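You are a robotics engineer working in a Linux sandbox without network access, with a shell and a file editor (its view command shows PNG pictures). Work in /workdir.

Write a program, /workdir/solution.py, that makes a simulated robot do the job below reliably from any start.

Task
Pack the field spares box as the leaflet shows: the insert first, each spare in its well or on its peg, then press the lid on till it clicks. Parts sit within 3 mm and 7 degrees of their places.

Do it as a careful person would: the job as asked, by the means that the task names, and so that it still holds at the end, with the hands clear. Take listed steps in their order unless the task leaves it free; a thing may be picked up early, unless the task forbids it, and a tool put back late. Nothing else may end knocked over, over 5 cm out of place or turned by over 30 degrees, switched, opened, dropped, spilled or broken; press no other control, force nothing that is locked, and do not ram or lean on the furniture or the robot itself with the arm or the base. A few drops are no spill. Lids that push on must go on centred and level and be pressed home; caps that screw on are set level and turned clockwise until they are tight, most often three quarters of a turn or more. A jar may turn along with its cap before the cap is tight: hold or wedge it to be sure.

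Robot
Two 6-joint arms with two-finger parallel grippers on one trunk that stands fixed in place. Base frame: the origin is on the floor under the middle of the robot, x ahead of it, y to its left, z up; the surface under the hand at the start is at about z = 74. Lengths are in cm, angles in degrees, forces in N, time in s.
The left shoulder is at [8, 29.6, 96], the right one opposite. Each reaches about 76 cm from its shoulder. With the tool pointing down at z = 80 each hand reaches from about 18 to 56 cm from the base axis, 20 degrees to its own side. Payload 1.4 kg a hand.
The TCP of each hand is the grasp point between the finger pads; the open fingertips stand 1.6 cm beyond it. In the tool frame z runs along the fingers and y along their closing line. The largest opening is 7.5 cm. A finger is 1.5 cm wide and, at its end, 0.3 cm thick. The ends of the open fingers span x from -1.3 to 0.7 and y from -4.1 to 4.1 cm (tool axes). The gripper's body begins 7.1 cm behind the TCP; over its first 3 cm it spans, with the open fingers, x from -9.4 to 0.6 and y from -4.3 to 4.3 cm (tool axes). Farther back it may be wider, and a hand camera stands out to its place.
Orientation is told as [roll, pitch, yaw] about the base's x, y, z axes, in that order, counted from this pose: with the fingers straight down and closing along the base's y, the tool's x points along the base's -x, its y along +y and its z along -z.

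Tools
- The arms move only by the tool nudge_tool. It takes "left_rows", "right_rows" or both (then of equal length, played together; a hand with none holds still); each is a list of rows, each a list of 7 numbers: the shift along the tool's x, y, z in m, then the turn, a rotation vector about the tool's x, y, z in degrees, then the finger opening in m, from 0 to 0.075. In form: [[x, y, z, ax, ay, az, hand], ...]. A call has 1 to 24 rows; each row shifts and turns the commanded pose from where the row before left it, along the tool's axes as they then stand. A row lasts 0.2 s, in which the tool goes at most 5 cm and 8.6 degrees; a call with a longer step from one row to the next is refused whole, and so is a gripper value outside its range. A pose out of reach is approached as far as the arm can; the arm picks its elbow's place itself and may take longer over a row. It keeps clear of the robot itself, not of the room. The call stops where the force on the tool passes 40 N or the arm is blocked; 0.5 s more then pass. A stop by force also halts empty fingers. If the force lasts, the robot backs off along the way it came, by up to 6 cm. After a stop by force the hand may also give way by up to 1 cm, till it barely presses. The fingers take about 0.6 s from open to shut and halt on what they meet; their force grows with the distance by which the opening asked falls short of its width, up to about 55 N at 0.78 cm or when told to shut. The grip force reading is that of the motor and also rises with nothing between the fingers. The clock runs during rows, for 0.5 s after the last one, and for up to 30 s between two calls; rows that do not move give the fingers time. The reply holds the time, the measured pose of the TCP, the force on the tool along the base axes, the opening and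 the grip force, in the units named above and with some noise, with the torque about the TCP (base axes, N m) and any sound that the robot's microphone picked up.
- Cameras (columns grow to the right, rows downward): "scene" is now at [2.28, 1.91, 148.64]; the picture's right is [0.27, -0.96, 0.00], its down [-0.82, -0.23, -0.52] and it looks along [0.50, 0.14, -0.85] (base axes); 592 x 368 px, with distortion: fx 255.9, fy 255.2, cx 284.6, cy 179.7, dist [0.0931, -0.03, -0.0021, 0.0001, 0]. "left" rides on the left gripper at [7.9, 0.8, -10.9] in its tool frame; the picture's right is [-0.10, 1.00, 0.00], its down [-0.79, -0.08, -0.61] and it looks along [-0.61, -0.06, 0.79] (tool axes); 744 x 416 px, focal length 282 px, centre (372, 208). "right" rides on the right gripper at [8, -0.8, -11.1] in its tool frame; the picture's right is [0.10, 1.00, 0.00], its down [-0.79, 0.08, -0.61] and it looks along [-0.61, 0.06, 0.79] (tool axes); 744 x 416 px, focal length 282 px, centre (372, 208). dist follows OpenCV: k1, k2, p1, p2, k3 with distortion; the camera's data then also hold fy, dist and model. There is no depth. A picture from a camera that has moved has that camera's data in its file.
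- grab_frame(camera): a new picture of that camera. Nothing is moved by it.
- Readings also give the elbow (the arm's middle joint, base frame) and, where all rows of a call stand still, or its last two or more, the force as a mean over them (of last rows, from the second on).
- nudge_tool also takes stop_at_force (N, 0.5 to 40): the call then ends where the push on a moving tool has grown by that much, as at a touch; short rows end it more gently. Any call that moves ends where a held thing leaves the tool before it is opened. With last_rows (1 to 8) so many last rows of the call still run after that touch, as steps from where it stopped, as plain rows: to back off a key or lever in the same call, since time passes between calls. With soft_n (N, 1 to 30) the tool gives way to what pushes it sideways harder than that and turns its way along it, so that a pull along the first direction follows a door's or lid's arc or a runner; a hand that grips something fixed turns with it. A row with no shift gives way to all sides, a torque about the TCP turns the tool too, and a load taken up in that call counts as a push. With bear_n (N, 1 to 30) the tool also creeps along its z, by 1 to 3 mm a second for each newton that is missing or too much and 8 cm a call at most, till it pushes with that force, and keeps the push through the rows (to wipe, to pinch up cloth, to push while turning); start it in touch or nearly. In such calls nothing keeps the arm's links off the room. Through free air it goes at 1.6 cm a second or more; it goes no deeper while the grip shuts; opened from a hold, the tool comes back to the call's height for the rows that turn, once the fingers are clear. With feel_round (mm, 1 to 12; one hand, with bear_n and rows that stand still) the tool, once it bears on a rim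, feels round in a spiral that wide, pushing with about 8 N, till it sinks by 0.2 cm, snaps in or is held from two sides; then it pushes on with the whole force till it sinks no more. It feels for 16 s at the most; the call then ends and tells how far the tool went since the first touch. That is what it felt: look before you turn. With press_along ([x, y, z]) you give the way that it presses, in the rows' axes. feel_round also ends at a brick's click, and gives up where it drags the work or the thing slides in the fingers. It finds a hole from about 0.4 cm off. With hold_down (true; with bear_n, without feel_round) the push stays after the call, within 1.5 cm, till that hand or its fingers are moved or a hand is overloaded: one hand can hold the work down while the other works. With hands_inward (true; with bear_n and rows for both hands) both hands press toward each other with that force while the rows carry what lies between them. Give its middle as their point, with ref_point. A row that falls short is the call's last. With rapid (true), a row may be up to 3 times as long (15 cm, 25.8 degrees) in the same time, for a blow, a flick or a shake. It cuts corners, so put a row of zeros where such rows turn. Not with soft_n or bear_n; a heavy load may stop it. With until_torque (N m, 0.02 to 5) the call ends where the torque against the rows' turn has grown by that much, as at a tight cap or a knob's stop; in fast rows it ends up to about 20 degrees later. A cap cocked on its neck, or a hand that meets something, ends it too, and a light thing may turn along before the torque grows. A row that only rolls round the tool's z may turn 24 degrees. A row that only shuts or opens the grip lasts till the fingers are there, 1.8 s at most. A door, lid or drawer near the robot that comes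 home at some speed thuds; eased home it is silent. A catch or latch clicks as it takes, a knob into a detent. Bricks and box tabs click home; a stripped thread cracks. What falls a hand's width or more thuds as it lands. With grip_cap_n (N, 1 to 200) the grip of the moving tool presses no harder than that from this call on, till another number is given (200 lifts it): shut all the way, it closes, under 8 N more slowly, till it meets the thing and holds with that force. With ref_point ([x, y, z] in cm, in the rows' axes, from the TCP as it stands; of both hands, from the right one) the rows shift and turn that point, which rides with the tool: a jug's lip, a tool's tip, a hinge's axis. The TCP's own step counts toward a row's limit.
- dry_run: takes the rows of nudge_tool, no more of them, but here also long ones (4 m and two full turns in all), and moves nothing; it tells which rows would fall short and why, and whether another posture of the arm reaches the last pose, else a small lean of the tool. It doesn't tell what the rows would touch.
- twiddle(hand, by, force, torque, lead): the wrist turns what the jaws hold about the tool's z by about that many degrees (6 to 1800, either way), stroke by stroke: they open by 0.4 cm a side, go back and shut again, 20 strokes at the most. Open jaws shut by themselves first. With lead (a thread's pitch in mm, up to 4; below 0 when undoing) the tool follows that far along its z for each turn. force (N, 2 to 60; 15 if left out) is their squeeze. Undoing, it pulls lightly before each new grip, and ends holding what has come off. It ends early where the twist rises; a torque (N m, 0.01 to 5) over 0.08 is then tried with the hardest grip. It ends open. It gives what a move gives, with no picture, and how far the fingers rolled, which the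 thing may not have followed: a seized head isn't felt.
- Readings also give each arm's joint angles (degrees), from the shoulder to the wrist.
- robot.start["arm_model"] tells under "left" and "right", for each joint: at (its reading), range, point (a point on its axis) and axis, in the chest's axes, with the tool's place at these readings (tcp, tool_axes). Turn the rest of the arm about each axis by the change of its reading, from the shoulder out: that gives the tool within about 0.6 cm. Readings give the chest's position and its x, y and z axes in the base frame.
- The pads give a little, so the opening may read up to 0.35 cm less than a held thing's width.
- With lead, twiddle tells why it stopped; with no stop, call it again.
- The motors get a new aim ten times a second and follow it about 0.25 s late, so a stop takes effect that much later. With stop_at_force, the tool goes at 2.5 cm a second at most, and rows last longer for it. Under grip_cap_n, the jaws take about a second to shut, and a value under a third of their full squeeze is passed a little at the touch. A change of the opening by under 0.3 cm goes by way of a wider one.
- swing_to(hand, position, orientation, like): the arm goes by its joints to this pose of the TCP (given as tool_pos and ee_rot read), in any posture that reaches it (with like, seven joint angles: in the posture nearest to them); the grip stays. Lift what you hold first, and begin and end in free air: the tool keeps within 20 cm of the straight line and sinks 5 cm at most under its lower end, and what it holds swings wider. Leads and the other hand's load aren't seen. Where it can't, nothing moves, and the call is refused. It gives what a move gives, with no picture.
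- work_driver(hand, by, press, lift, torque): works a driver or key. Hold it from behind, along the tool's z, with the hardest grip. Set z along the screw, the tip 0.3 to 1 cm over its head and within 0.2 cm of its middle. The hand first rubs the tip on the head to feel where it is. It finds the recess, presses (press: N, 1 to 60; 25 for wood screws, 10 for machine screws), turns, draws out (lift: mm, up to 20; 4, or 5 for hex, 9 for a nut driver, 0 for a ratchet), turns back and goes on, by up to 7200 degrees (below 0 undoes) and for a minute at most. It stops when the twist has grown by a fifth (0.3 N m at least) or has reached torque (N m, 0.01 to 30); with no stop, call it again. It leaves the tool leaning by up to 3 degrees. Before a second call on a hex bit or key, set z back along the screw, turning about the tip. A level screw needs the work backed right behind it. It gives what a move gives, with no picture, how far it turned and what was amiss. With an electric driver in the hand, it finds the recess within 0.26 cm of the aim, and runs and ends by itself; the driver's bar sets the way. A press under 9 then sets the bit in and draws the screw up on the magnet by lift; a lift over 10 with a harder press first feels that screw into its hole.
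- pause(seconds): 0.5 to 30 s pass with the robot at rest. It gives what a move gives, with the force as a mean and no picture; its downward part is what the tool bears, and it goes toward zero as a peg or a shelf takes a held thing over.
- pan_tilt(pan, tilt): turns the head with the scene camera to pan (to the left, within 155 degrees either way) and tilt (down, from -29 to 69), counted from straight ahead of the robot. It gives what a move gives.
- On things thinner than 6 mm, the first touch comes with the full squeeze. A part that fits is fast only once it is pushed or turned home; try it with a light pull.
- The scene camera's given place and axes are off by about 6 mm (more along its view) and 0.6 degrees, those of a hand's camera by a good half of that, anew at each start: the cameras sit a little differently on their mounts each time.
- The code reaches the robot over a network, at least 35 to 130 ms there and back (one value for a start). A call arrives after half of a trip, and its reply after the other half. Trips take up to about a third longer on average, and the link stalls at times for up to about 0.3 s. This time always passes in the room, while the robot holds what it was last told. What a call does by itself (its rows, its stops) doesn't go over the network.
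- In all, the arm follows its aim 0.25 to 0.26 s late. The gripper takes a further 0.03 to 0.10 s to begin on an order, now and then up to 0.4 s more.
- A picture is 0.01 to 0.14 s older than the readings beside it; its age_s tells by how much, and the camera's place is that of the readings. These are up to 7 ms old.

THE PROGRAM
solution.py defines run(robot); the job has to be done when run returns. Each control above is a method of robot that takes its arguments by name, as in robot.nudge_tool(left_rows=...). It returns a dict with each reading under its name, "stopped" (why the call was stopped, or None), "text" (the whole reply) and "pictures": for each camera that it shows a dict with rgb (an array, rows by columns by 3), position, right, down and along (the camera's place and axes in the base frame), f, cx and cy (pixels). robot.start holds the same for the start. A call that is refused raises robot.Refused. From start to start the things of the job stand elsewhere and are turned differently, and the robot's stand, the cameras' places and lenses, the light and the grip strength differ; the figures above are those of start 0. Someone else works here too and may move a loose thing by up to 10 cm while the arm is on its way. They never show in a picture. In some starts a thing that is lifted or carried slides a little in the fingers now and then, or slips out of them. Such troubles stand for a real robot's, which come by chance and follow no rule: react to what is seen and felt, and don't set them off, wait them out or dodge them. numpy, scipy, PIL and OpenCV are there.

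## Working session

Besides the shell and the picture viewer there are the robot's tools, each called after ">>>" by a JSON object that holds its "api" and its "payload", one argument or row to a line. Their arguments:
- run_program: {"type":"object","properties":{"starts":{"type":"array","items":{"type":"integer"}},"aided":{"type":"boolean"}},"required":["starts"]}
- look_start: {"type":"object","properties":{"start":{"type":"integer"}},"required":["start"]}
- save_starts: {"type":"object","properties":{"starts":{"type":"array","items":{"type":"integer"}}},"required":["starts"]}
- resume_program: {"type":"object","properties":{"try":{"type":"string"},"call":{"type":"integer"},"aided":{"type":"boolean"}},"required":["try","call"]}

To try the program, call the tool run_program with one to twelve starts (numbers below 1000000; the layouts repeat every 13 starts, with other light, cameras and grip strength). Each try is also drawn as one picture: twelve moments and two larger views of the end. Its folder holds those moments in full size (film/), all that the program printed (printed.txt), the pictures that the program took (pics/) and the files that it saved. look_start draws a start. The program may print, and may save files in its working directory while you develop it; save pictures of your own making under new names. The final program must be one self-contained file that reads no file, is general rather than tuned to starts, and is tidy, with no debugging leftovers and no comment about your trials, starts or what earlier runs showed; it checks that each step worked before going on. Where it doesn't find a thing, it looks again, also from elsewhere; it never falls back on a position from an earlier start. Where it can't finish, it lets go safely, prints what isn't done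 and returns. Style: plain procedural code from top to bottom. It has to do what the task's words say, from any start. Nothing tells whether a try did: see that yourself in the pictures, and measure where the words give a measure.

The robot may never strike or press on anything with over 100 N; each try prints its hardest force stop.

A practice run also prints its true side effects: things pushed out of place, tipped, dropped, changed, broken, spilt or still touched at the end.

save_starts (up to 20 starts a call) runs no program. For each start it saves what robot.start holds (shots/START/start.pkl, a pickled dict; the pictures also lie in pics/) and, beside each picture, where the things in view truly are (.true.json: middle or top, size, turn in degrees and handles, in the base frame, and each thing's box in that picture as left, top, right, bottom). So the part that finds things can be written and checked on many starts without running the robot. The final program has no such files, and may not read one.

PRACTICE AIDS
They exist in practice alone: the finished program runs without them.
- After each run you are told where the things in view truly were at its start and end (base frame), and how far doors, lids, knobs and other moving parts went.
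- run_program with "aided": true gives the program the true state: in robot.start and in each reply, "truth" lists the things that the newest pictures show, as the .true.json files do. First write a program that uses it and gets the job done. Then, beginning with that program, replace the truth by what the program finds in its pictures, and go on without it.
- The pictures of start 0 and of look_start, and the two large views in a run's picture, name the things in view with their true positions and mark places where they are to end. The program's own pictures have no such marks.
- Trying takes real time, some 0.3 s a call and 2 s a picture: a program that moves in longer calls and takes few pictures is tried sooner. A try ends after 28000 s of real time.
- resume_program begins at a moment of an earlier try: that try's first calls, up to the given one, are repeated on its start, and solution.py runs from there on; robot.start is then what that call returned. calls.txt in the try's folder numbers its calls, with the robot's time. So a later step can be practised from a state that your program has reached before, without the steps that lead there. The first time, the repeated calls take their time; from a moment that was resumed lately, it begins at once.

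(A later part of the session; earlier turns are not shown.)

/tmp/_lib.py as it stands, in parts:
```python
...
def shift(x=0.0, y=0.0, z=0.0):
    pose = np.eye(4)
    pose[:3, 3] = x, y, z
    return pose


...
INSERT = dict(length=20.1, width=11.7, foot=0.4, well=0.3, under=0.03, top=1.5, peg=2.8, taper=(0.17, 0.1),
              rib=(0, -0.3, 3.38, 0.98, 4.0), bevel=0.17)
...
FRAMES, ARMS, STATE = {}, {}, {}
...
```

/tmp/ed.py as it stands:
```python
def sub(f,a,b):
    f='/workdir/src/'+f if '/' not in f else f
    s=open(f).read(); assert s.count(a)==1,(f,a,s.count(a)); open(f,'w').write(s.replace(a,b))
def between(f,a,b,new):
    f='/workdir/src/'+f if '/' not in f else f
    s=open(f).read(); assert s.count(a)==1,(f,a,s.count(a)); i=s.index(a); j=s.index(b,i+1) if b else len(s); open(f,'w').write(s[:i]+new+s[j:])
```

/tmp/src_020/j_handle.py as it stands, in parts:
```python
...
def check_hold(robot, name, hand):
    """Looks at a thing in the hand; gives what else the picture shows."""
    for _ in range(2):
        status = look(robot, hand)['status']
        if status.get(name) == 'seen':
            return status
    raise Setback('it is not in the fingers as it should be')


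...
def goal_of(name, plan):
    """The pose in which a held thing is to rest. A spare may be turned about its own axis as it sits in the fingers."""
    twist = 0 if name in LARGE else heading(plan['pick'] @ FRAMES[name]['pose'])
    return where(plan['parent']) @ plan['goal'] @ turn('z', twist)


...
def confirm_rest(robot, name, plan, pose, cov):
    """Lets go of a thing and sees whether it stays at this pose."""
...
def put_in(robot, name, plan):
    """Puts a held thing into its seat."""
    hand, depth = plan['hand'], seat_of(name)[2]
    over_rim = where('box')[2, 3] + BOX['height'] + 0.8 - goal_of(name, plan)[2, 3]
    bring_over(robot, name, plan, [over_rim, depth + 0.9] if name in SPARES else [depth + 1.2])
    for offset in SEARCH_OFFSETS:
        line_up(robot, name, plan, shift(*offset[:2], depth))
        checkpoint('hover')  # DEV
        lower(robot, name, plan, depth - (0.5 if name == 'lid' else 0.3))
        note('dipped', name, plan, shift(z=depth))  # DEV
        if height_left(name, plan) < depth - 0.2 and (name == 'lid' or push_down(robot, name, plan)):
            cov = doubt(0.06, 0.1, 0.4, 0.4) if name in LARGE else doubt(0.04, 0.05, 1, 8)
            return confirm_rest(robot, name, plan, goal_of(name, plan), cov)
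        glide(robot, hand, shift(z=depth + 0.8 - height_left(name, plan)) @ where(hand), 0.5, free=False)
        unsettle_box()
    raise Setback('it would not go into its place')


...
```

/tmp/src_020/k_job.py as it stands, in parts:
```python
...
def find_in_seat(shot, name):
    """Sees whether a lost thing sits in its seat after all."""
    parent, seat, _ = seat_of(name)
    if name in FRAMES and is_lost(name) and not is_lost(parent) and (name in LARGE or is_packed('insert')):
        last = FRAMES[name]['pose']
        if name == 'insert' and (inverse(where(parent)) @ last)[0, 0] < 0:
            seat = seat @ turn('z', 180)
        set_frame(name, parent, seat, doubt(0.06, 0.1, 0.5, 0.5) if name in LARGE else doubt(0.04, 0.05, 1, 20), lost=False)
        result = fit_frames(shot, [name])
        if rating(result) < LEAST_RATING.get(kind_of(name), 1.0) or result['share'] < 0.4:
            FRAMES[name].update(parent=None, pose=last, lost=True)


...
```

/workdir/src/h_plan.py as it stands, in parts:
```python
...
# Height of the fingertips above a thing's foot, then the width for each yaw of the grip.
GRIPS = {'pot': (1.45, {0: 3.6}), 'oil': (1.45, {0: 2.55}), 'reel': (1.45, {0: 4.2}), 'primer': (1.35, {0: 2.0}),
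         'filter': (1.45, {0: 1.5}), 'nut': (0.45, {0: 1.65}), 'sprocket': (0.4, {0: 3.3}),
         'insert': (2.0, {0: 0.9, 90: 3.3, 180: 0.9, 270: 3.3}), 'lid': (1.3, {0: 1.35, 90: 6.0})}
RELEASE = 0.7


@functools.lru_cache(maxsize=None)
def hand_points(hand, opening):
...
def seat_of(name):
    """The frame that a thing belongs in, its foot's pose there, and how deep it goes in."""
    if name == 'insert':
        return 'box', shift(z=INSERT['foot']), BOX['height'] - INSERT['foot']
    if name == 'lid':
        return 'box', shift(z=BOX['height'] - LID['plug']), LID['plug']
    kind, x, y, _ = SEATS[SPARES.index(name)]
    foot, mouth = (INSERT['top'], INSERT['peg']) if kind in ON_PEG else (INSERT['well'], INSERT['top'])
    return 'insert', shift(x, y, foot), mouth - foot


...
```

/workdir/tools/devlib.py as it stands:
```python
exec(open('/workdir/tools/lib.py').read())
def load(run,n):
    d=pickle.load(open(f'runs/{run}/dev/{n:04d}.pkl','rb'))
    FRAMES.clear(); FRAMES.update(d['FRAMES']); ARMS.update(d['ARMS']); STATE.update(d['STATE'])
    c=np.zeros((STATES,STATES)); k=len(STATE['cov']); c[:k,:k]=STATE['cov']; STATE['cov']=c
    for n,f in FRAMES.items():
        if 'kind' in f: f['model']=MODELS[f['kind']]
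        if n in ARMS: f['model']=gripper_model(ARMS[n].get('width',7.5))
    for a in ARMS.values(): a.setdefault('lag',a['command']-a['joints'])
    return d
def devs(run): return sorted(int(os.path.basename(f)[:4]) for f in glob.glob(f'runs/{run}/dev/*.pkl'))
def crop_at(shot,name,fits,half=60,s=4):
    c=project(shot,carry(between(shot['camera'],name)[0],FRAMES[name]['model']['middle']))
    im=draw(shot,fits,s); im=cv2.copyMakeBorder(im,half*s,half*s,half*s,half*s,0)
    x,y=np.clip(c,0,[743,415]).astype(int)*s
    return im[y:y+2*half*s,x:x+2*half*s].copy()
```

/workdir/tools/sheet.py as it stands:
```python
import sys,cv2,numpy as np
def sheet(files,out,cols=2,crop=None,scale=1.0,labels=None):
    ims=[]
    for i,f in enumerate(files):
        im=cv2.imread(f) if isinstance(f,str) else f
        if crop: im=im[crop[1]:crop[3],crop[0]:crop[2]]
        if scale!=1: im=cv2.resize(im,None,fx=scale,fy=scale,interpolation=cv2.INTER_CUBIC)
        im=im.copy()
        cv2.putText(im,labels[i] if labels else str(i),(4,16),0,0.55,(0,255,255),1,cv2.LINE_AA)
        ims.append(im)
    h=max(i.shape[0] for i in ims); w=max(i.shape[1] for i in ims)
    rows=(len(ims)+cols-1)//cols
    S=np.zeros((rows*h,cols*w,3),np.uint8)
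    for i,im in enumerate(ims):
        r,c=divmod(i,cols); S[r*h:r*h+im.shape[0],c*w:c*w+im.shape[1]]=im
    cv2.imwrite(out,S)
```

```bash
cd /workdir; grep -v ' look ' runs/020_start0/printed.txt | cut -c1-230 | head -150
```

```text
[8 12s] FOUND insert 1.27 true [50.7, 45.7] z74.4 yaw-88.0 tilt0 | est [50.99 46.34 74.4 ] yaw-88.8 tilt0.0
[8 12s] FOUND lid 1.22 true [64.5, 46.0] z74.4 yaw-88.0 tilt0 | est [64.3  46.15 74.4 ] yaw91.3 tilt0.0
[8 12s] FOUND box 1.14 true [53.0, 17.5] z74.0 yaw85.0 tilt0 | est [53.07 18.15 74.  ] yaw84.6 tilt0.0
[8 12s] FOUND picking tray 1.03 est [53.32 -6.74 74.  ] yaw-90.0 tilt0.0
[12 29s] FOUND sprocket 1.42 true [40.5, -9.6] z74.0 yaw123.0 tilt0 | est [40.14 -9.32 74.  ] yaw2.8 tilt0.0
[12 29s] FOUND primer 1.30 true [42.4, -17.7] z74.0 yaw64.0 tilt0 | est [ 42.28 -17.38  74.  ] yaw-3.5 tilt0.0
[12 29s] FOUND nut 1 1.29 true [39.8, 10.8] z74.0 yaw114.0 tilt0 | est [39.13 11.17 74.01] yaw-5.4 tilt0.0
[12 29s] FOUND nut 2 1.24 true [42.6, -22.0] z74.0 yaw-168.0 tilt0 | est [ 42.44 -21.7   74.01] yaw13.2 tilt0.0
[12 29s] FOUND filter 1 1.24 true [51.6, -12.8] z74.4 yaw-25.0 tilt0 | est [ 51.49 -12.32  74.4 ] yaw-3.1 tilt0.0
[12 29s] FOUND oil 1.21 true [57.6, -5.8] z74.4 yaw-89.0 tilt0 | est [57.37 -5.2  74.4 ] yaw0.9 tilt0.0
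[12 29s] FOUND filter 2 1.11 true [38.3, 19.8] z74.0 yaw-47.0 tilt0 | est [37.6  20.24 74.  ] yaw1.1 tilt0.0
[15 44s] FOUND reel 1.38 true [67.6, 21.1] z74.0 yaw146.0 tilt0 | est [66.78 21.95 74.01] yaw2.8 tilt0.0
[15 44s] FOUND pot 1.25 true [69.7, -3.6] z74.0 yaw-95.0 tilt0 | est [69.25 -2.66 73.99] yaw-1.6 tilt0.0
[23 64s] CHECKPOINT surveyed
[23 64s] ===== insert left 16 90 cost 0.8 open 5.5 [49.72 46.26 74.43] -> box [52.32 18.11 74.43]
[32 87s] grasp [-0.44  0.2   0.16  0.12  0.04 -0.13] true [50.7, 45.7] z74.4 yaw-88.0 tilt0 | est [50.17 46.32 74.49] yaw-88.3 tilt0.1
[33 90s] gripped 3.36 3.3 55.5
[36 93s] lifted [ 0.19 -0.35  0.23 -0.27  0.15  0.09] true [50.7, 45.7] z82.2 yaw-88.0 tilt0 | est [50.09 46.32 82.48] yaw-88.2 tilt0.9
[36 93s] CHECKPOINT held
[45 106s] inched miss 0.47 [ 2.09 -0.27  5.5  -0.04 -0.03  0.22] lag [-0.28 -0.28 -0.29 -0.78 -0.4  -0.35] 
[46 106s] lined miss 0.40 [ 1.62 -0.41  5.3   0.03  0.02  0.25] lag [-0.24 -0.33 -0.28 -0.75 -0.38 -0.39] 
[46 106s] CHECKPOINT hover
[54 113s] dipped miss 1.43 [2.1  0.15 2.25 0.25 0.1  0.2 ] lag [-0.28  2.44 -0.15 -0.62 -0.6  -0.31] F [-3.5, 0.3, 3.1] 
[63 120s] inched miss 0.34 [ 0.96 -0.51  3.02  0.15  0.14  0.14] lag [ 0.27 -1.11 -0.88  0.18 -0.51 -0.35] 
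[64 120s] lined miss 0.72 [1.14 0.24 3.07 0.3  0.13 0.31] lag [ 0.3  -1.12 -0.86  0.2  -0.51 -0.41] 
[64 120s] CHECKPOINT hover
[71 126s] dipped miss 1.92 [ 2.66 -0.09  2.3   0.23 -0.03  0.24] lag [ 0.3   2.34 -0.62  0.34 -0.52 -0.35] F [-5.9, 0.9, 2.2] 
[79 132s] inched miss 0.51 [1.29 0.02 3.28 0.19 0.09 0.23] lag [-0.4  -1.22 -0.43 -0.46 -0.49 -0.37] 
[80 132s] lined miss 1.27 [1.71 0.66 3.38 0.24 0.03 0.4 ] lag [-0.35 -1.26 -0.42 -0.44 -0.46 -0.4 ] 
[83 135s] inched miss 0.54 [ 1.69 -0.07  3.99  0.14  0.01  0.19] lag [ 0.26 -1.21 -0.36 -0.51 -0.44 -0.38] 
[84 135s] lined miss 0.94 [1.82 0.28 3.71 0.16 0.01 0.28] lag [ 0.3  -1.25 -0.33 -0.47 -0.41 -0.41] 
[87 138s] inched miss 0.44 [ 1.51 -0.39  3.55 -0.01  0.05  0.2 ] lag [-0.34 -1.23 -0.41 -0.43 -0.4  -0.39] 
[88 138s] lined miss 0.57 [ 1.69 -0.12  3.82 -0.04  0.03  0.22] lag [-0.29 -1.22 -0.4  -0.43 -0.39 -0.43] 
[88 138s] CHECKPOINT hover
[94 143s] dipped miss 1.70 [ 2.65  0.16  3.04 -0.03  0.03  0.14] lag [-0.27  2.22 -0.44 -0.34 -0.41 -0.32] F [-4.5, -0.2, 2.6] 
[101 149s] inched miss 0.39 [ 0.93 -0.12  3.63 -0.03  0.24  0.07] lag [-0.37 -1.15 -0.79 -0.45 -0.48 -0.27] 
[102 149s] lined miss 0.69 [ 1.03  0.25  3.76 -0.    0.23  0.17] lag [-0.35 -1.15 -0.78 -0.45 -0.45 -0.33] 
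[102 149s] CHECKPOINT hover
[108 154s] dipped miss 0.80 [ 1.09  0.47  3.22 -0.13  0.22  0.14] lag [-0.37  2.24 -0.83 -0.33 -0.36 -0.34] F [-3.6, -0.4, 1.6] 
[136 177s] inched miss 0.45 [ 1.89 -0.15  4.66 -0.06  0.06  0.1 ] lag [ 0.37 -1.08 -0.49 -0.52  0.31  0.4 ] 
[137 177s] lined miss 0.75 [ 1.06 -0.25  5.03  0.02  0.12  0.26] lag [ 0.37 -1.05 -0.5  -0.56  0.36  0.33] 
[137 177s] CHECKPOINT hover
[144 182s] dipped miss 1.20 [-0.09  0.14  2.92  0.01  0.27  0.21] lag [ 0.41  2.41 -0.66 -0.38  0.4   0.4 ] F [-0.6, -0.2, 1.3] 
[168 202s] inched miss 0.55 [ 2.12 -0.11  6.41 -0.09 -0.1   0.21] lag [ 0.34 -0.19 -1.12 -0.38  0.41 -0.29] 
[169 202s] lined miss 1.44 [ 2.22  0.8   6.71 -0.01 -0.09  0.26] lag [ 0.37 -0.17 -1.12 -0.39  0.42 -0.33] 
[177 209s] inched miss 0.75 [ 1.52 -1.18  5.24 -0.01 -0.11 -0.07] lag [ 0.33 -0.19 -1.17 -0.25  0.42 -0.24] 
[178 209s] lined miss 0.40 [ 1.51 -0.78  5.24  0.   -0.1   0.05] lag [ 0.4  -0.2  -1.14 -0.24  0.44 -0.29] 
[178 209s] CHECKPOINT hover
[185 215s] dipped miss 1.98 [ 0.81 -2.21  2.66  0.08  0.12 -0.07] lag [ 0.29  2.27 -1.16 -0.17  0.41 -0.26] F [-2.4, 1.0, 1.7] 
[204 230s] inched miss 0.36 [ 1.43 -0.63  3.86 -0.15  0.07  0.08] lag [ 0.25  0.22 -1.25 -0.34 -0.42  0.29] 
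[205 230s] lined miss 1.29 [ 1.98  0.66  3.55 -0.07 -0.01  0.17] lag [ 0.31  0.2  -1.24 -0.33 -0.39  0.28] 
[212 236s] inched miss 0.13 [ 1.27 -0.45  3.73 -0.09  0.04  0.  ] lag [ 0.25  0.27 -0.76 -0.34 -0.38  0.31] 
[213 236s] lined miss 0.73 [ 1.62  0.19  3.39 -0.11  0.02  0.12] lag [ 0.3   0.21 -0.74 -0.3  -0.35  0.28] 
[213 236s] CHECKPOINT hover
[220 242s] dipped miss 2.36 [ 3.46 -0.41  3.35 -0.17  0.06  0.03] lag [ 0.29  3.13 -0.52 -0.4  -0.3   0.31] F [-1.3, 0.5, 5.2] 
[229 250s] inched miss 0.64 [ 1.94 -0.08  4.86 -0.09 -0.15  0.29] lag [ 0.31 -0.91 -1.16 -0.4  -0.48 -0.35] 
[230 250s] lined miss 1.50 [ 2.82  0.16  4.27 -0.07  0.04 -0.11] lag [ 0.4  -0.95 -1.15 -0.4  -0.45 -0.35] 
[233 253s] inched miss 0.67 [ 0.62 -0.5   3.36  0.03  0.27 -0.23] lag [ 0.24 -0.88 -0.77 -0.43 -0.48 -0.34] 
[234 253s] lined miss 0.57 [ 1.31  0.12  3.    0.01  0.28 -0.16] lag [ 0.31 -0.92 -0.76 -0.41 -0.46 -0.34] 
[234 253s] CHECKPOINT hover
[240 258s] dipped miss 1.93 [-3.41  0.68 -4.62  0.17  1.15 -0.15] lag [ 0.3   2.05 -0.93 -0.3  -0.37 -0.35] F [-1.7, 1.0, 0.5] 
[245 263s] pushed  [-1.5   1.74  2.06  0.05  0.75 -0.11] lag [-0.07  3.   -0.02 -1.59 -0.12  0.18] F [-0.7, 0.4, 6.9] true [53.0, 17.6] z74.4 yaw-95.0 tilt0 | est [52.3  18.28 74.45] yaw-94.7 tilt0.8
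[250 269s] rests [ 0.49 -0.47  2.15 -0.14 -0.02  0.05] true [53.0, 17.6] z74.4 yaw-95.0 tilt0 | est [52.34 18.39 74.47] yaw-94.6 tilt0.2
[250 269s] CHECKPOINT done
[250 269s] ===== pot right 53 0 cost 13.4 open 5.8 [69.35 -2.88 73.93] -> None [33. 15. 74.]
[285 326s] grasp [ 1.93  0.83  0.96 -0.03  0.41 -0.09] true [69.7, -3.6] z74.0 yaw-95.0 tilt0 | est [69.34 -2.86 73.93] yaw-6.6 tilt0.4
[286 328s] gripped 3.5 3.6 20.9
[290 333s] lifted [-2.5  -1.75 -1.45 -0.27  1.55  0.97] true [69.0, -3.8] z83.1 yaw-95.0 tilt2 | est [68.31 -3.2  82.84] yaw-5.7 tilt4.8
[290 333s] CHECKPOINT held
[311 357s] rests [ 1.98  2.64  0.   -0.    0.    3.04] true [33.7, 14.6] z74.0 yaw-74.0 tilt0 | est [33.12 15.31 74.  ] yaw18.0 tilt0.0
[311 357s] CHECKPOINT done
[311 357s] ===== pot left 36 0 cost 4.9 open 5.8 [33.12 15.31 74.  ] -> insert [54.59 10.99 74.75]
[336 394s] grasp [ 1.4   0.61 -0.31  0.66  0.18  0.96] true [33.7, 14.6] z74.0 yaw-74.0 tilt0 | est [32.97 15.13 74.05] yaw21.8 tilt0.1
[337 396s] gripped 3.5 3.6 21.7
[340 399s] lifted [-0.58  0.57  2.04 -0.64 -0.08  0.54] true [34.2, 14.4] z83.3 yaw-74.0 tilt1 | est [33.55 14.95 83.59] yaw21.5 tilt2.1
[340 399s] CHECKPOINT held
[368 427s] inched miss 0.64 [ 1.37  0.2   2.74 -0.18  0.89  0.19] lag [-0.19  0.36  0.14 -0.15 -0.26 -0.17] 
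[369 427s] lined miss 1.31 [ 2.03  0.09  2.05 -0.33  0.8   0.22] lag [-0.13  0.34  0.19 -0.14 -0.2  -0.23] 
[378 435s] inched miss 0.11 [ 1.03 -0.32  2.53 -0.5   0.5   0.02] lag [ 0.41 -0.41  0.    0.77 -0.06 -0.11] 
[379 435s] lined miss 1.01 [ 1.63  0.17  1.89 -0.58  0.49  0.16] lag [ 0.47 -0.39  0.03  0.77 -0.02 -0.17] 
[386 441s] inched miss 0.47 [ 0.48 -0.61  2.1  -0.47  0.59  0.06] lag [ 0.37 -0.48  0.04  0.72 -0.13 -0.19] 
[387 441s] lined miss 0.42 [ 0.95  0.11  1.9  -0.61  0.49  0.15] lag [ 0.43 -0.46  0.06  0.72 -0.06 -0.22] 
[387 441s] CHECKPOINT hover
[393 446s] dipped miss 0.65 [ 0.23 -0.75  1.37 -0.57  0.53 -0.07] lag [ 0.34  2.68 -0.03  0.83 -0.02 -0.11] F [-1.6, 0.7, 4.5] 
[403 455s] inched miss 0.20 [ 2.58 -0.67  6.86 -0.54  0.62  0.13] lag [-0.24 -0.42  0.13  0.22 -0.44 -0.26] 
[404 455s] lined miss 1.38 [ 2.73  0.46  5.02 -0.15  0.93  0.21] lag [-0.18 -0.46  0.2   0.25 -0.4  -0.33] 
[417 465s] inched miss 0.80 [ 0.74 -1.08  2.73 -0.94  0.28 -0.22] lag [-0.34 -0.44  0.36  1.34  0.29 -0.25] 
[418 465s] lined miss 0.64 [ 1.34  0.04  2.08 -0.92  0.28 -0.14] lag [-0.26 -0.42  0.38  1.33  0.33 -0.29] 
[418 465s] CHECKPOINT hover
[424 471s] dipped miss 0.66 [ 0.65 -0.84  1.53 -0.86  0.3  -0.3 ] lag [-0.39  2.68  0.32  1.4   0.28 -0.23] F [-3.1, 1.0, 3.7] 
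[434 479s] inched miss 0.62 [ 2.36 -1.36  6.23 -0.98 -0.06 -0.32] lag [ 0.37 -0.37 -0.44  0.37 -0.45 -0.19] 
[435 479s] lined miss 0.80 [ 2.92 -0.71  5.76 -0.98  0.04 -0.25] lag [ 0.45 -0.41 -0.39  0.38 -0.43 -0.26] 
[443 486s] inched miss 0.53 [ 2.57 -1.21  6.29 -0.92  0.04 -0.35] lag [-0.31 -0.39 -0.49  0.27 -0.45 -0.19] 
[444 486s] lined miss 0.98 [ 3.21 -0.82  6.09 -0.99 -0.02 -0.23] lag [-0.25 -0.4  -0.46  0.29 -0.42 -0.26] 
[447 489s] inched miss 0.26 [ 1.7  -0.7   5.24 -0.89  0.15 -0.32] lag [-0.3  -0.37  0.01  0.25 -0.44 -0.19] 
[448 489s] lined miss 0.41 [ 2.34 -0.5   5.34 -0.94  0.11 -0.23] lag [-0.25 -0.4   0.05  0.28 -0.41 -0.27] 
[448 489s] CHECKPOINT hover
[455 495s] dipped miss 1.24 [ 1.83  0.16  1.73 -0.8   0.41 -0.23] lag [-0.22  2.66 -0.09  0.46 -0.44 -0.22] F [-3.4, 1.0, 4.3] 
[464 502s] inched miss 0.53 [ 0.65 -0.4   3.1  -0.69  0.69 -0.2 ] lag [ 0.38 -0.43 -0.55  0.3  -0.49 -0.27] 
[465 502s] lined miss 0.46 [ 0.99 -0.8   2.86 -0.79  0.67 -0.22] lag [ 0.4  -0.45 -0.51  0.3  -0.44 -0.34] 
[465 502s] CHECKPOINT hover
[472 508s] dipped miss 0.73 [ 0.2  -0.79  1.7  -0.73  0.73 -0.42] lag [ 0.3   2.9  -0.58  0.43 -0.44 -0.25] F [-2.1, 1.1, 4.1] 
[476 511s] inched miss 1.21 [ 1.82 -1.16  2.57 -0.76  0.49 -0.37] lag [-0.39 -0.33 -0.42  0.18 -0.52 -0.25] 
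[478 511s] lined miss 1.63 [ 2.31 -0.77  2.02 -0.9   0.43 -0.27] lag [-0.36 -0.4  -0.36  0.22 -0.46 -0.34] 
[488 520s] inched miss 0.40 [ 0.84  0.1   2.35 -0.05  0.33 -0.16] lag [-0.27 -0.39 -0.03  0.17  0.37 -0.27] 
[489 520s] lined miss 0.24 [ 0.97 -0.38  2.03 -0.1   0.26 -0.13] lag [-0.23 -0.41 -0.    0.18  0.44 -0.32] 
[489 520s] CHECKPOINT hover
[495 525s] dipped miss 1.08 [-0.12 -0.95  1.82 -0.07  0.23 -0.27] lag [-0.31  2.72 -0.08  0.3   0.42 -0.25] F [-1.3, 1.4, 3.4] 
[508 536s] inched miss 0.88 [ 1.44 -1.41  4.4   0.02  0.28 -0.39] lag [-0.38  0.49 -0.69  0.16 -0.4  -0.2 ] 
[509 536s] lined miss 2.33 [ 2.41 -2.65  4.03 -0.14  0.08 -0.29] lag [-0.36  0.47 -0.64  0.19 -0.37 -0.28] 
[524 549s] inched miss 0.43 [ 1.81 -0.65  3.81 -0.04  0.33 -0.21] lag [-0.31  0.47 -0.64  0.14 -0.38 -0.25] 
[525 549s] lined miss 1.48 [ 2.25 -1.57  3.49 -0.13  0.17 -0.23] lag [-0.3   0.46 -0.61  0.16 -0.34 -0.31] 
[533 556s] inched miss 0.16 [ 1.38 -0.44  3.29  0.    0.36 -0.22] lag [-0.35 -0.33 -0.56  0.12 -0.4  -0.25] 
[534 556s] lined miss 0.53 [ 1.62 -0.52  3.   -0.09  0.33 -0.19] lag [-0.32 -0.37 -0.49  0.14 -0.34 -0.32] 
[534 556s] CHECKPOINT hover
[541 562s] dipped miss 1.60 [ 0.54 -1.77  1.35  0.04  0.46 -0.36] lag [-0.44  3.02 -0.62  0.27 -0.38 -0.22] F [-3.0, 0.9, 3.3] 
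[557 574s] inched miss 1.01 [ 2.36 -1.85  6.99 -0.12  0.28 -0.31] lag [-0.4   0.5  -0.74  0.24 -0.41 -0.23] 
[558 574s] lined miss 0.98 [ 2.96 -1.72  6.93 -0.13  0.23 -0.19] lag [-0.34  0.53 -0.71  0.22 -0.38 -0.3 ] 
[572 586s] inched miss 0.48 [ 1.84 -1.08  5.94 -0.    0.44 -0.26] lag [-0.35  0.46 -0.15  0.16 -0.43 -0.21] 
[573 586s] lined miss 0.45 [ 2.21 -1.17  5.94 -0.09  0.41 -0.18] lag [-0.31  0.44 -0.12  0.18 -0.41 -0.29] 
[573 586s] CHECKPOINT hover
[581 593s] dipped miss 1.69 [ 1.71 -1.54  1.77  0.07  0.78 -0.36] lag [-0.43  3.04 -0.26  0.34 -0.42 -0.22] F [-3.3, 1.5, 5.0] 
[592 602s] inched miss 0.78 [ 0.9  -1.1   3.55 -0.06  0.5  -0.38] lag [-0.4  -0.5  -0.55 -0.34 -0.41 -0.25] 
[593 602s] lined miss 1.21 [ 0.94 -1.59  3.36 -0.11  0.41 -0.37] lag [-0.34 -0.5  -0.5  -0.33 -0.4  -0.32] 
[598 606s] inched miss 0.82 [ 0.9  -1.17  3.29 -0.04  0.4  -0.42] lag [-0.44 -0.48 -0.54 -0.33 -0.43 -0.22] 
[599 606s] lined miss 0.78 [ 1.52 -1.21  3.59 -0.14  0.36 -0.33] lag [-0.44 -0.49 -0.48 -0.32 -0.41 -0.3 ] 
[607 613s] inched miss 0.25 [ 1.06 -0.29  3.4  -0.07  0.43 -0.33] lag [-0.36 -0.44 -0.03 -0.27 -0.43 -0.24] 
[608 613s] lined miss 0.28 [ 1.22 -0.69  3.38 -0.13  0.41 -0.29] lag [-0.33 -0.5   0.02 -0.24 -0.4  -0.32] 
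[608 613s] CHECKPOINT hover
[615 619s] dipped miss 2.91 [-1.47 -2.21  1.75 -0.04  0.52 -0.56] lag [-0.55  2.92 -0.04 -0.14 -0.41 -0.24] F [-1.4, 0.7, 5.1] 
[631 632s] inched miss 0.49 [ 0.78 -0.77  2.31 -0.11  0.34 -0.27] lag [-0.57 -0.46 -0.11 -0.45 -0.48 -0.22] 
[632 632s] lined miss 0.85 [ 1.45 -0.87  2.21 -0.23  0.24 -0.15] lag [-0.55 -0.5  -0.03 -0.42 -0.46 -0.29] 
[638 637s] inched miss 1.40 [ 0.51 -1.64  2.51 -0.16  0.28 -0.33] lag [-0.61 -0.45 -0.19 -0.48 -0.48 -0.23] 
[639 637s] lined miss 0.78 [ 1.43 -0.87  2.4  -0.23  0.22 -0.15] lag [-0.58 -0.48 -0.13 -0.45 -0.45 -0.29] 
[641 639s] inched miss 0.74 [ 0.92 -1.06  2.56 -0.14  0.22 -0.24] lag [-0.54 -0.48 -0.13 -0.47 -0.52 -0.24] 
[642 639s] lined miss 0.75 [ 1.46 -0.84  2.49 -0.25  0.2  -0.15] lag [-0.52 -0.52 -0.08 -0.44 -0.47 -0.31] 
[653 648s] inched miss 1.43 [ 0.57 -1.7   2.92 -0.16  0.23 -0.36] lag [-0.58 -0.47 -0.64 -0.47 -0.49 -0.23] 
[654 648s] lined miss 1.64 [ 0.68 -1.95  2.75 -0.23  0.26 -0.3 ] lag [-0.54 -0.48 -0.61 -0.47 -0.46 -0.29] 
[654 648s] CHECKPOINT hover
[661 654s] dipped miss 0.69 [ 0.87 -0.79  1.44 -0.13  0.31 -0.4 ] lag [-0.58  3.03 -0.69 -0.33 -0.5  -0.22] F [-3.7, 0.8, 3.9] 
[676 666s] inched miss 0.81 [ 0.56 -1.05  2.24 -0.17  0.26 -0.63] lag [-0.54 -0.51 -0.12 -0.17 -0.46 -0.23] 
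[677 666s] lined miss 1.13 [ 0.96 -1.39  2.1  -0.18  0.36 -0.61] lag [-0.52 -0.53 -0.08 -0.16 -0.42 -0.3 ] 
[680 669s] inched miss 0.62 [ 0.77 -0.89  2.19 -0.08  0.32 -0.64] lag [-0.54 -0.5  -0.12 -0.18 -0.49 -0.22] 
[681 669s] lined miss 1.10 [ 1.   -1.37  2.24 -0.18  0.36 -0.6 ] lag [-0.53 -0.51 -0.08 -0.17 -0.43 -0.3 ] 
[684 672s] inched miss 0.88 [ 0.81 -1.19  2.51 -0.11  0.3  -0.65] lag [-0.56 -0.47 -0.09 -0.19 -0.5  -0.22] 
[685 672s] lined miss 1.10 [ 1.11 -1.4   2.44 -0.22  0.31 -0.6 ] lag [-0.54 -0.5  -0.04 -0.17 -0.44 -0.3 ] 
[688 675s] inched miss 0.77 [ 0.65 -1.04  2.44 -0.14  0.3  -0.65] lag [-0.53 -0.45 -0.19 -0.16 -0.47 -0.21] 
[689 675s] lined miss 1.05 [ 1.02 -1.37  2.51 -0.22  0.31 -0.61] lag [-0.54 -0.47 -0.14 -0.15 -0.42 -0.3 ] 
[689 675s] CHECKPOINT hover
[696 681s] dipped miss 2.78 [-0.38 -2.81  1.48 -0.21  0.36 -0.73] lag [-0.56  3.06 -0.21 -0.07 -0.37 -0.21] F [-4.9, 1.7, 4.2] 
```

```bash
cd /workdir; export OMP_NUM_THREADS=1 OPENBLAS_NUM_THREADS=1; (python3 tools/replay.py 020_start0 > /tmp/r0.txt 2>&1 &) ; python3 tools/replay.py 020_start2 > /tmp/r2.txt 2>&1; sleep 20; cat /tmp/r0.txt; echo; cat /tmp/r2.txt
```

```text
25 insert 16 3 mean [0.55 0.76 0.31] sd [0.11 0.06 0.22] touch [] sss
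83 pot 36 3 mean [-0.41 -0.03  0.29] sd [0.16 0.06 0.08] touch [] sss
167 pot 30 1 mean [-1.09  1.02  0.37] sd [0. 0. 0.] touch [] s
239 oil 24 1 mean [ 1.1  -0.35 -0.33] sd [0. 0. 0.] touch [] s
287 reel 36 2 mean [ 0.47  0.2  -0.82] sd [0.12 0.02 0.36] touch [] ss
379 reel 30 2 mean [ 0.68  0.22 -0.26] sd [0.19 0.37 0.06] touch [] ss
451 reel -8 1 mean [-0.84  0.   -0.65] sd [0. 0. 0.] touch [] s
624 primer 0 1 mean [-0.    0.85 -0.29] sd [0. 0. 0.] touch [] s
```

```bash
cd /workdir; sleep 45; cat /tmp/r0.txt; cat tools/lib.py | head -40; grep -n 'Setback\|=====' runs/020_start2/printed.txt | cut -c1-200
```

```text
23 insert 16 13 mean [-0.27 -0.08 -0.2 ] sd [0.48 0.36 0.19] touch [-1.  -0.9 -0.4 -0.3 -0.8 -1.1] ssssssssssss
311 pot 36 33 mean [0.14 0.79 0.15] sd [0.41 0.27 0.26] touch [ 0.  -0.2  0.1  0.   0.2 -0.3] ssssssssssss
810 pot 30 1 mean [-0.38  0.61 -0.21] sd [0. 0. 0.] touch [] s
864 oil 36 3 mean [-0.28  0.27  0.18] sd [0.51 0.05 0.04] touch [] sss
949 reel 36 4 mean [-0.09  0.22 -0.2 ] sd [0.33 0.14 0.34] touch [] ssss
1058 reel 30 1 mean [-0.17 -0.09  0.1 ] sd [0. 0. 0.] touch [] s
1143 reel 0 4 mean [-1.08 -0.24  0.01] sd [0.14 0.16 0.22] touch [] ssss
1249 reel 24 2 mean [-0.62 -0.24  0.21] sd [0.3  0.09 0.37] touch [] ss
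1353 reel -8 3 mean [-0.79 -0.05 -0.46] sd [0.27 0.09 0.38] touch [] sss
1588 primer 0 2 mean [ 0.43 -0.1  -0.12] sd [0.39 0.07 0.02] touch [] ss
import glob,pickle,sys,time,os
os.chdir('/workdir')
_src=''.join(open(f).read() for f in sorted(glob.glob('src/[a-x]_*.py')))
open('/tmp/_lib.py','w').write(_src)
exec(compile(_src,'/tmp/_lib.py','exec'))
sys.path.insert(0,'/workdir/tools')
from sheet import sheet
np.set_printoptions(precision=2,suppress=True,linewidth=190)
KIND={'field spares box':'box','moulded insert':'insert','starter cord reel':'reel','fuel filter':'filter','mixing oil shot':'oil','gear grease pot':'pot','fuel primer':'primer','rim sprocket':'sprocket','long cover nut':'nut','spares box lid':'lid'}
def truth_things(truth):
    out={}
    for t in truth:
        if t['name'] in KIND:
            k=KIND[t['name']]; n=k if k not in('nut','filter') else k+(' 2' if k+' 1' in out else ' 1')
            out[n]=(k,shift(t['centre'][0],t['centre'][1],t['foot_top_z'][0])@turn('z',t['yaw']),t)
    return out
def cmd_pose(c):
    T=shift(*c[0]); T[:3,:3]=c[1]; return T
def replay_state(d):
    for h in SIDE:
        if 'cmd' in d:
            q=joints_for(h,cmd_pose(d['cmd'][h]))
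            if np.isfinite(q).all(): ARMS[h]['command']=q
        tool=read_tool(d,h)
        if h in d.get('pictures',{}): tool=read_camera(d['pictures'][h])@inverse(ARMS[h]['mount'])
        note_joints(h,joints_for(h,tool)); FRAMES[h]['model']=gripper_model(d[h+'_grip_width'])
def draw(shot,fits,s=2,crop=None):
    im=cv2.resize(shot['image'].clip(0,255).astype(np.uint8)[:,:,::-1],None,fx=s,fy=s,interpolation=cv2.INTER_CUBIC).copy()
    for n,f in fits.items():
        if f is None: continue
        px=project(shot,carry(f['pose'],f['points']))
        good=f['found']&(np.abs(f['misses'])<.8) if 'found' in f else np.ones(len(px),bool)
        for p,g in zip(px,good):
            cv2.circle(im,tuple((((p+.5)*s-.5)*16).astype(int)),10 if s<4 else 18,(0,255,0) if g else (255,0,255),-1,cv2.LINE_AA,4)
    return im
def tfit(shot,names):
    pose,slope=between(shot['camera'],names[0])
    group=[(FRAMES[n]['model'],between(names[0],n)[0]) for n in names]
    f=fit(shot,group,pose,slope@STATE['cov']@slope.T,scenery(shot,names))
    if f: f.update(slope=slope,prior=slope@STATE['cov']@slope.T)
20:[25 76s] ===== insert left 16 90 cost 0.9 open 5.5 [49.77 45.26 74.42] -> box [52.35 19.77 74.46]
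47:[83 142s] ===== pot left 36 0 cost 4.5 open 5.8 [39.09 -9.95 73.96] -> insert [54.91 12.43 74.82]
72:Setback with the pot: it is not in the fingers as it should be
77:[167 238s] ===== pot left 30 0 cost 4.7 open 5.8 [38.41 -5.6  74.01] -> insert [54.98 12.52 74.78]
99:[207 280s] ===== oil right 0 0 cost 4.9 open 4.8 [ 43.94 -22.5   74.  ] -> None [33. -5. 74.]
112:[239 334s] ===== oil left 24 0 cost 1.9 open 4.8 [33.07 -4.98 74.  ] -> insert [56.1  21.2  74.76]
134:[287 395s] ===== reel left 36 0 cost 6.8 open 6.4 [65.21 23.39 73.99] -> insert [55.58 26.59 74.75]
156:Setback with the reel: it is not in the fingers as it should be
161:[379 498s] ===== reel left 30 0 cost 6.4 open 6.4 [38.22 -0.34 74.01] -> insert [55.51 26.52 74.73]
183:Setback with the reel: it is not in the fingers as it should be
188:[451 585s] ===== reel left -8 0 cost 7.3 open 6.4 [38.52 -0.5  74.  ] -> insert [55.47 26.51 74.73]
210:[507 643s] ===== primer left 8 0 cost 0.5 open 4.2 [42.07 25.22 74.02] -> insert [48.98 20.44 74.71]
223:Setback with the primer: it is not in the fingers as it should be
228:[561 716s] ===== primer left 16 0 cost 1.2 open 4.2 [33.22 -0.22 74.  ] -> insert [48.94 20.32 74.75]
241:Setback with the primer: it is not in the fingers as it should be
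246:[624 794s] ===== primer left 0 0 cost 3.1 open 4.2 [33.23 -0.3  74.  ] -> insert [48.93 20.31 74.75]
265:Setback with the primer: it is not in the fingers as it should be
270:[701 886s] ===== primer left 8 0 cost 3.4 open 4.2 [32.62  0.4  74.  ] -> insert [48.86 20.32 74.76]
286:Setback with the primer: it is not in the fingers as it should be
291:[769 969s] ===== primer left 16 0 cost 4.2 open 4.2 [32.93  0.22 74.01] -> insert [48.83 20.31 74.77]
304:Setback with the primer: it is not in the fingers as it should be
309:[830 1051s] ===== primer left 24 0 cost 5.8 open 4.2 [32.65  0.52 74.  ] -> insert [48.95 20.27 74.82]
322:Setback with the primer: it is not in the fingers as it should be
327:[887 1133s] ===== primer left 0 0 cost 6.3 open 4.2 [33.22 -0.04 74.01] -> insert [49.   20.09 74.82]
342:Setback with the primer: it is not in the fingers as it should be
347:[947 1223s] ===== primer left 8 0 cost 6.4 open 4.2 [32.99 -0.36 74.  ] -> insert [48.79 20.27 74.77]
360:Setback with the primer: it is not in the fingers as it should be
```

```bash
cd /workdir; cat > /tmp/e2.py <<'EOF'
exec(open('/tmp/ed.py').read())
sub('j_handle.py',"if status.get(name) == 'seen':\n            return status","if status.get(name) != 'missing':\n            return status")
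sub('h_plan.py',"'primer': (1.35, {0: 2.0})","'primer': (0.85, {0: 2.15})")
sub('h_plan.py',"RELEASE = 0.7\n","RELEASE = 0.7\n# The primer is held by its hard base, so it is let go this far above the floor of its well.\nDROP = {'primer': 0.55}\n")
sub('h_plan.py',"its foot's pose there, and how deep it goes in.","its foot's pose when let go there, and how deep it is then in.")
sub('h_plan.py',"else (INSERT['well'], INSERT['top'])","else (INSERT['well'] + DROP.get(kind, 0), INSERT['top'])")
sub('j_handle.py',"return confirm_rest(robot, name, plan, goal_of(name, plan), cov)","return confirm_rest(robot, name, plan, goal_of(name, plan) @ shift(z=-DROP.get(name, 0)), cov)")
sub('k_job.py',"        last = FRAMES[name]['pose']\n","        last, seat = FRAMES[name]['pose'], seat @ shift(z=-DROP.get(name, 0))\n")
EOF
python3 /tmp/e2.py; cat /tmp/t2.py; grep -n 'primer\|pri[?:]' runs/020_start0/printed.txt | tail -32 | cut -c1-220
```

```text
exec(open('/workdir/tools/devlib.py').read())
run=sys.argv[1]; ims=[]
for n in map(int,sys.argv[2:]):
    d=load(run,n); shot=digest(d['camera'],d['picture'])
    ims.append(draw(shot,{k:f for k,f in shot['fits'].items() if shot['status'].get(k)!='hidden'},2))
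    print(n,{k:(shot['status'].get(k),round(f['edge_match'],2),round(f['surprise']),f['distinct']) for k,f in shot['fits'].items() if f})
cv2.imwrite('view/a.png',np.vstack(ims))
533:[1662 1842s] look left box:88/4 ins:89/5 pot:84/1 pri:77/0 spr:89/5 nut:69/10
534:[1676 1857s] look left lef:70/0 box:67/2 ins:89/9 pot:94/1 pri:89/1 spr:99/0 nut:79/1
536:[1676 1857s] ===== primer left 8 0 cost 3.2 open 4.2 [33.11  0.03 74.  ] -> insert [48.35 19.05 74.83]
537:[1679 1864s] look left lef:70/0 box:88/8 ins:89/6 pot:95/1 pri:79/25 spr:79/15 nut:69/1
538:[1681 1868s] look left lef:70/0 box:71/3 pot:96/2 pri:78/15 spr:89/5 nut:49/1
539:[1683 1870s] look left lef:70/0 box:72/2 pri:76/5 spr:89/2 nut:49/1
542:[1697 1885s] look left box:88/9 ins:89/1 pot:95/1 pri:87/1 nut:69/0
545:[1700 1890s] look left box:89/3 lid:69/4 ins:89/6 ree:98/1 pot:88/3 fil:69/5 pri:67/4 nut:59/1
546:[1702 1892s] look left box:89/5 lid:59/2 ins:89/1 ree:96/1 pot:88/2 fil:79/3 pri:77/2
549:Setback with the primer: it is not in the fingers as it should be
550:[1717 1913s] look scene box:67/1 lid:89/15 ins:59/6 ree:89/0 pot:67/0 oil:48/0 fil:58/0 fil:48/0 pri:85/0 spr:69/0 nut:68/0 nut?!:59/0
551:[1721 1930s] look left box:98/15 ins:79/4 pot:85/1 pri:86/1 nut:69/14
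553:Setback with the primer: stopped in row 10 (left hand): the held thing left the tool; the commanded pose is now the measured one
556:[1740 1962s] FOUND primer 1.24 true [32.2, -1.1] z73.4 yaw170.0 tilt98 | est [32.28  0.73 75.09] yaw-25.1 tilt94.8
557:[1740 1962s] ===== primer right -44 0 cost 4.5 open 4.2 [32.28  0.73 75.09] -> None [28.  0. 74.]
558:[1747 1990s] look right rig:70/1 box:79/3 fil:69/9 pri:86/7 nut:70/3
559:[1752 1995s] look right rig:70/1 box:79/3 fil:69/2 pri:96/4 spr:79/9 nut:70/1
560:[1755 1998s] look right rig:80/1 box:79/4 pri?!:80/1 spr:89/2
561:Setback with the primer: it is not where it was
564:[1772 2031s] FOUND primer 1.29 true [32.2, -1.1] z73.4 yaw170.0 tilt98 | est [32.29  0.77 75.09] yaw-25.7 tilt93.8
565:[1772 2031s] ===== primer right -40 0 cost 6.2 open 4.2 [32.29  0.77 75.09] -> None [28. -5. 74.]
566:[1779 2074s] look right rig:70/0 box:79/2 fil:69/2 pri:96/6 nut:80/1
567:[1781 2077s] look right rig:70/1 box:79/5 fil:59/2 pri:84/1 spr:79/2 nut:70/0
568:[1785 2081s] look right rig:70/1 box:79/4 pri?!:90/10 spr:68/3
569:Setback with the primer: it is not where it was
572:[1802 2113s] FOUND primer 1.30 true [32.2, -1.1] z73.4 yaw170.0 tilt98 | est [32.28  0.77 75.09] yaw-25.5 tilt94.1
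573:[1802 2113s] ===== primer right -44 0 cost 7.5 open 4.2 [32.28  0.77 75.09] -> None [28.  0. 74.]
574:[1809 2157s] look right rig:70/0 box:79/1 oil:68/1 fil:69/1 pri:96/4 nut:70/1
575:[1811 2160s] look right rig:80/0 box:79/21 fil:69/1 pri:84/5 spr:89/6 nut:70/0
576:[1817 2165s] look right rig:80/0 box:79/4 pri?!:70/12 spr:58/2
577:Setback with the primer: it is not where it was
578:Not packed: primer, filter 1, filter 2, nut 1, nut 2, sprocket, lid
```

```bash
cd /workdir; export OMP_NUM_THREADS=1; python3 /tmp/t2.py 020_start0 1752 1755; sed -n 545,556p runs/020_start0/printed.txt | cut -c1-250
```

```text
1752 {'right': (None, np.float64(0.69), 1, 134), 'box': ('seen', np.float64(0.84), 14, 74), 'lid': ('hidden', np.float64(0.5), 0, 3), 'filter 2': ('seen', np.float64(0.65), 7, 26), 'primer': ('seen', np.float64(0.78), 3, 41), 'sprocket': ('seen', np.float64(0.95), 2, 57), 'nut 1': ('seen', np.float64(0.71), 2, 27), 'lid tray': ('hidden', np.float64(0.89), 7, 34), 'picking tray': ('seen', np.float64(0.44), 7, 113)}
1755 {'right': (None, np.float64(0.72), 1, 133), 'box': ('seen', np.float64(0.91), 10, 57), 'filter 2': ('hidden', np.float64(0.29), 0, 7), 'primer': ('missing', np.float64(0.63), 1, 30), 'sprocket': ('seen', np.float64(0.42), 5, 57), 'nut 1': ('hidden', np.float64(0.7), 0, 5), 'lid tray': ('hidden', np.float64(0.71), 3, 8), 'picking tray': ('seen', np.float64(0.58), 3, 77)}
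[1700 1890s] look left box:89/3 lid:69/4 ins:89/6 ree:98/1 pot:88/3 fil:69/5 pri:67/4 nut:59/1
[1702 1892s] look left box:89/5 lid:59/2 ins:89/1 ree:96/1 pot:88/2 fil:79/3 pri:77/2
[1705 1895s] look left box:78/1 lid:59/0 ins:99/1 ree:64/1 pot:87/1
[1706 1895s] look left box:78/0 lid:59/0 ins:99/0 ree:85/15 pot:87/0
Setback with the primer: it is not in the fingers as it should be
[1717 1913s] look scene box:67/1 lid:89/15 ins:59/6 ree:89/0 pot:67/0 oil:48/0 fil:58/0 fil:48/0 pri:85/0 spr:69/0 nut:68/0 nut?!:59/0
[1721 1930s] look left box:98/15 ins:79/4 pot:85/1 pri:86/1 nut:69/14
[1722 1930s] TEXT stopped in row 10 (left hand): the held thing left the tool; the commanded pose is now the measured one ['stopped in row 10 (left hand): the held thing left the tool; the commanded pose is now the measured one']
Setback with the primer: stopped in row 10 (left hand): the held thing left the tool; the commanded pose is now the measured one
[1736 1952s] look scene box:77/1 lid:88/19 ins:58/5 ree:89/0 pot:67/0 oil:48/0 fil:47/0 fil:57/1 spr:68/0 nut:48/0 nut?!:59/1
[1740 1962s] look left lef:80/0 box:98/2 ins:89/1 pot:96/0 oil:69/2 fil:59/1 spr:99/0 nut:79/3 nut:69/1
[1740 1962s] FOUND primer 1.24 true [32.2, -1.1] z73.4 yaw170.0 tilt98 | est [32.28  0.73 75.09] yaw-25.1 tilt94.8
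```

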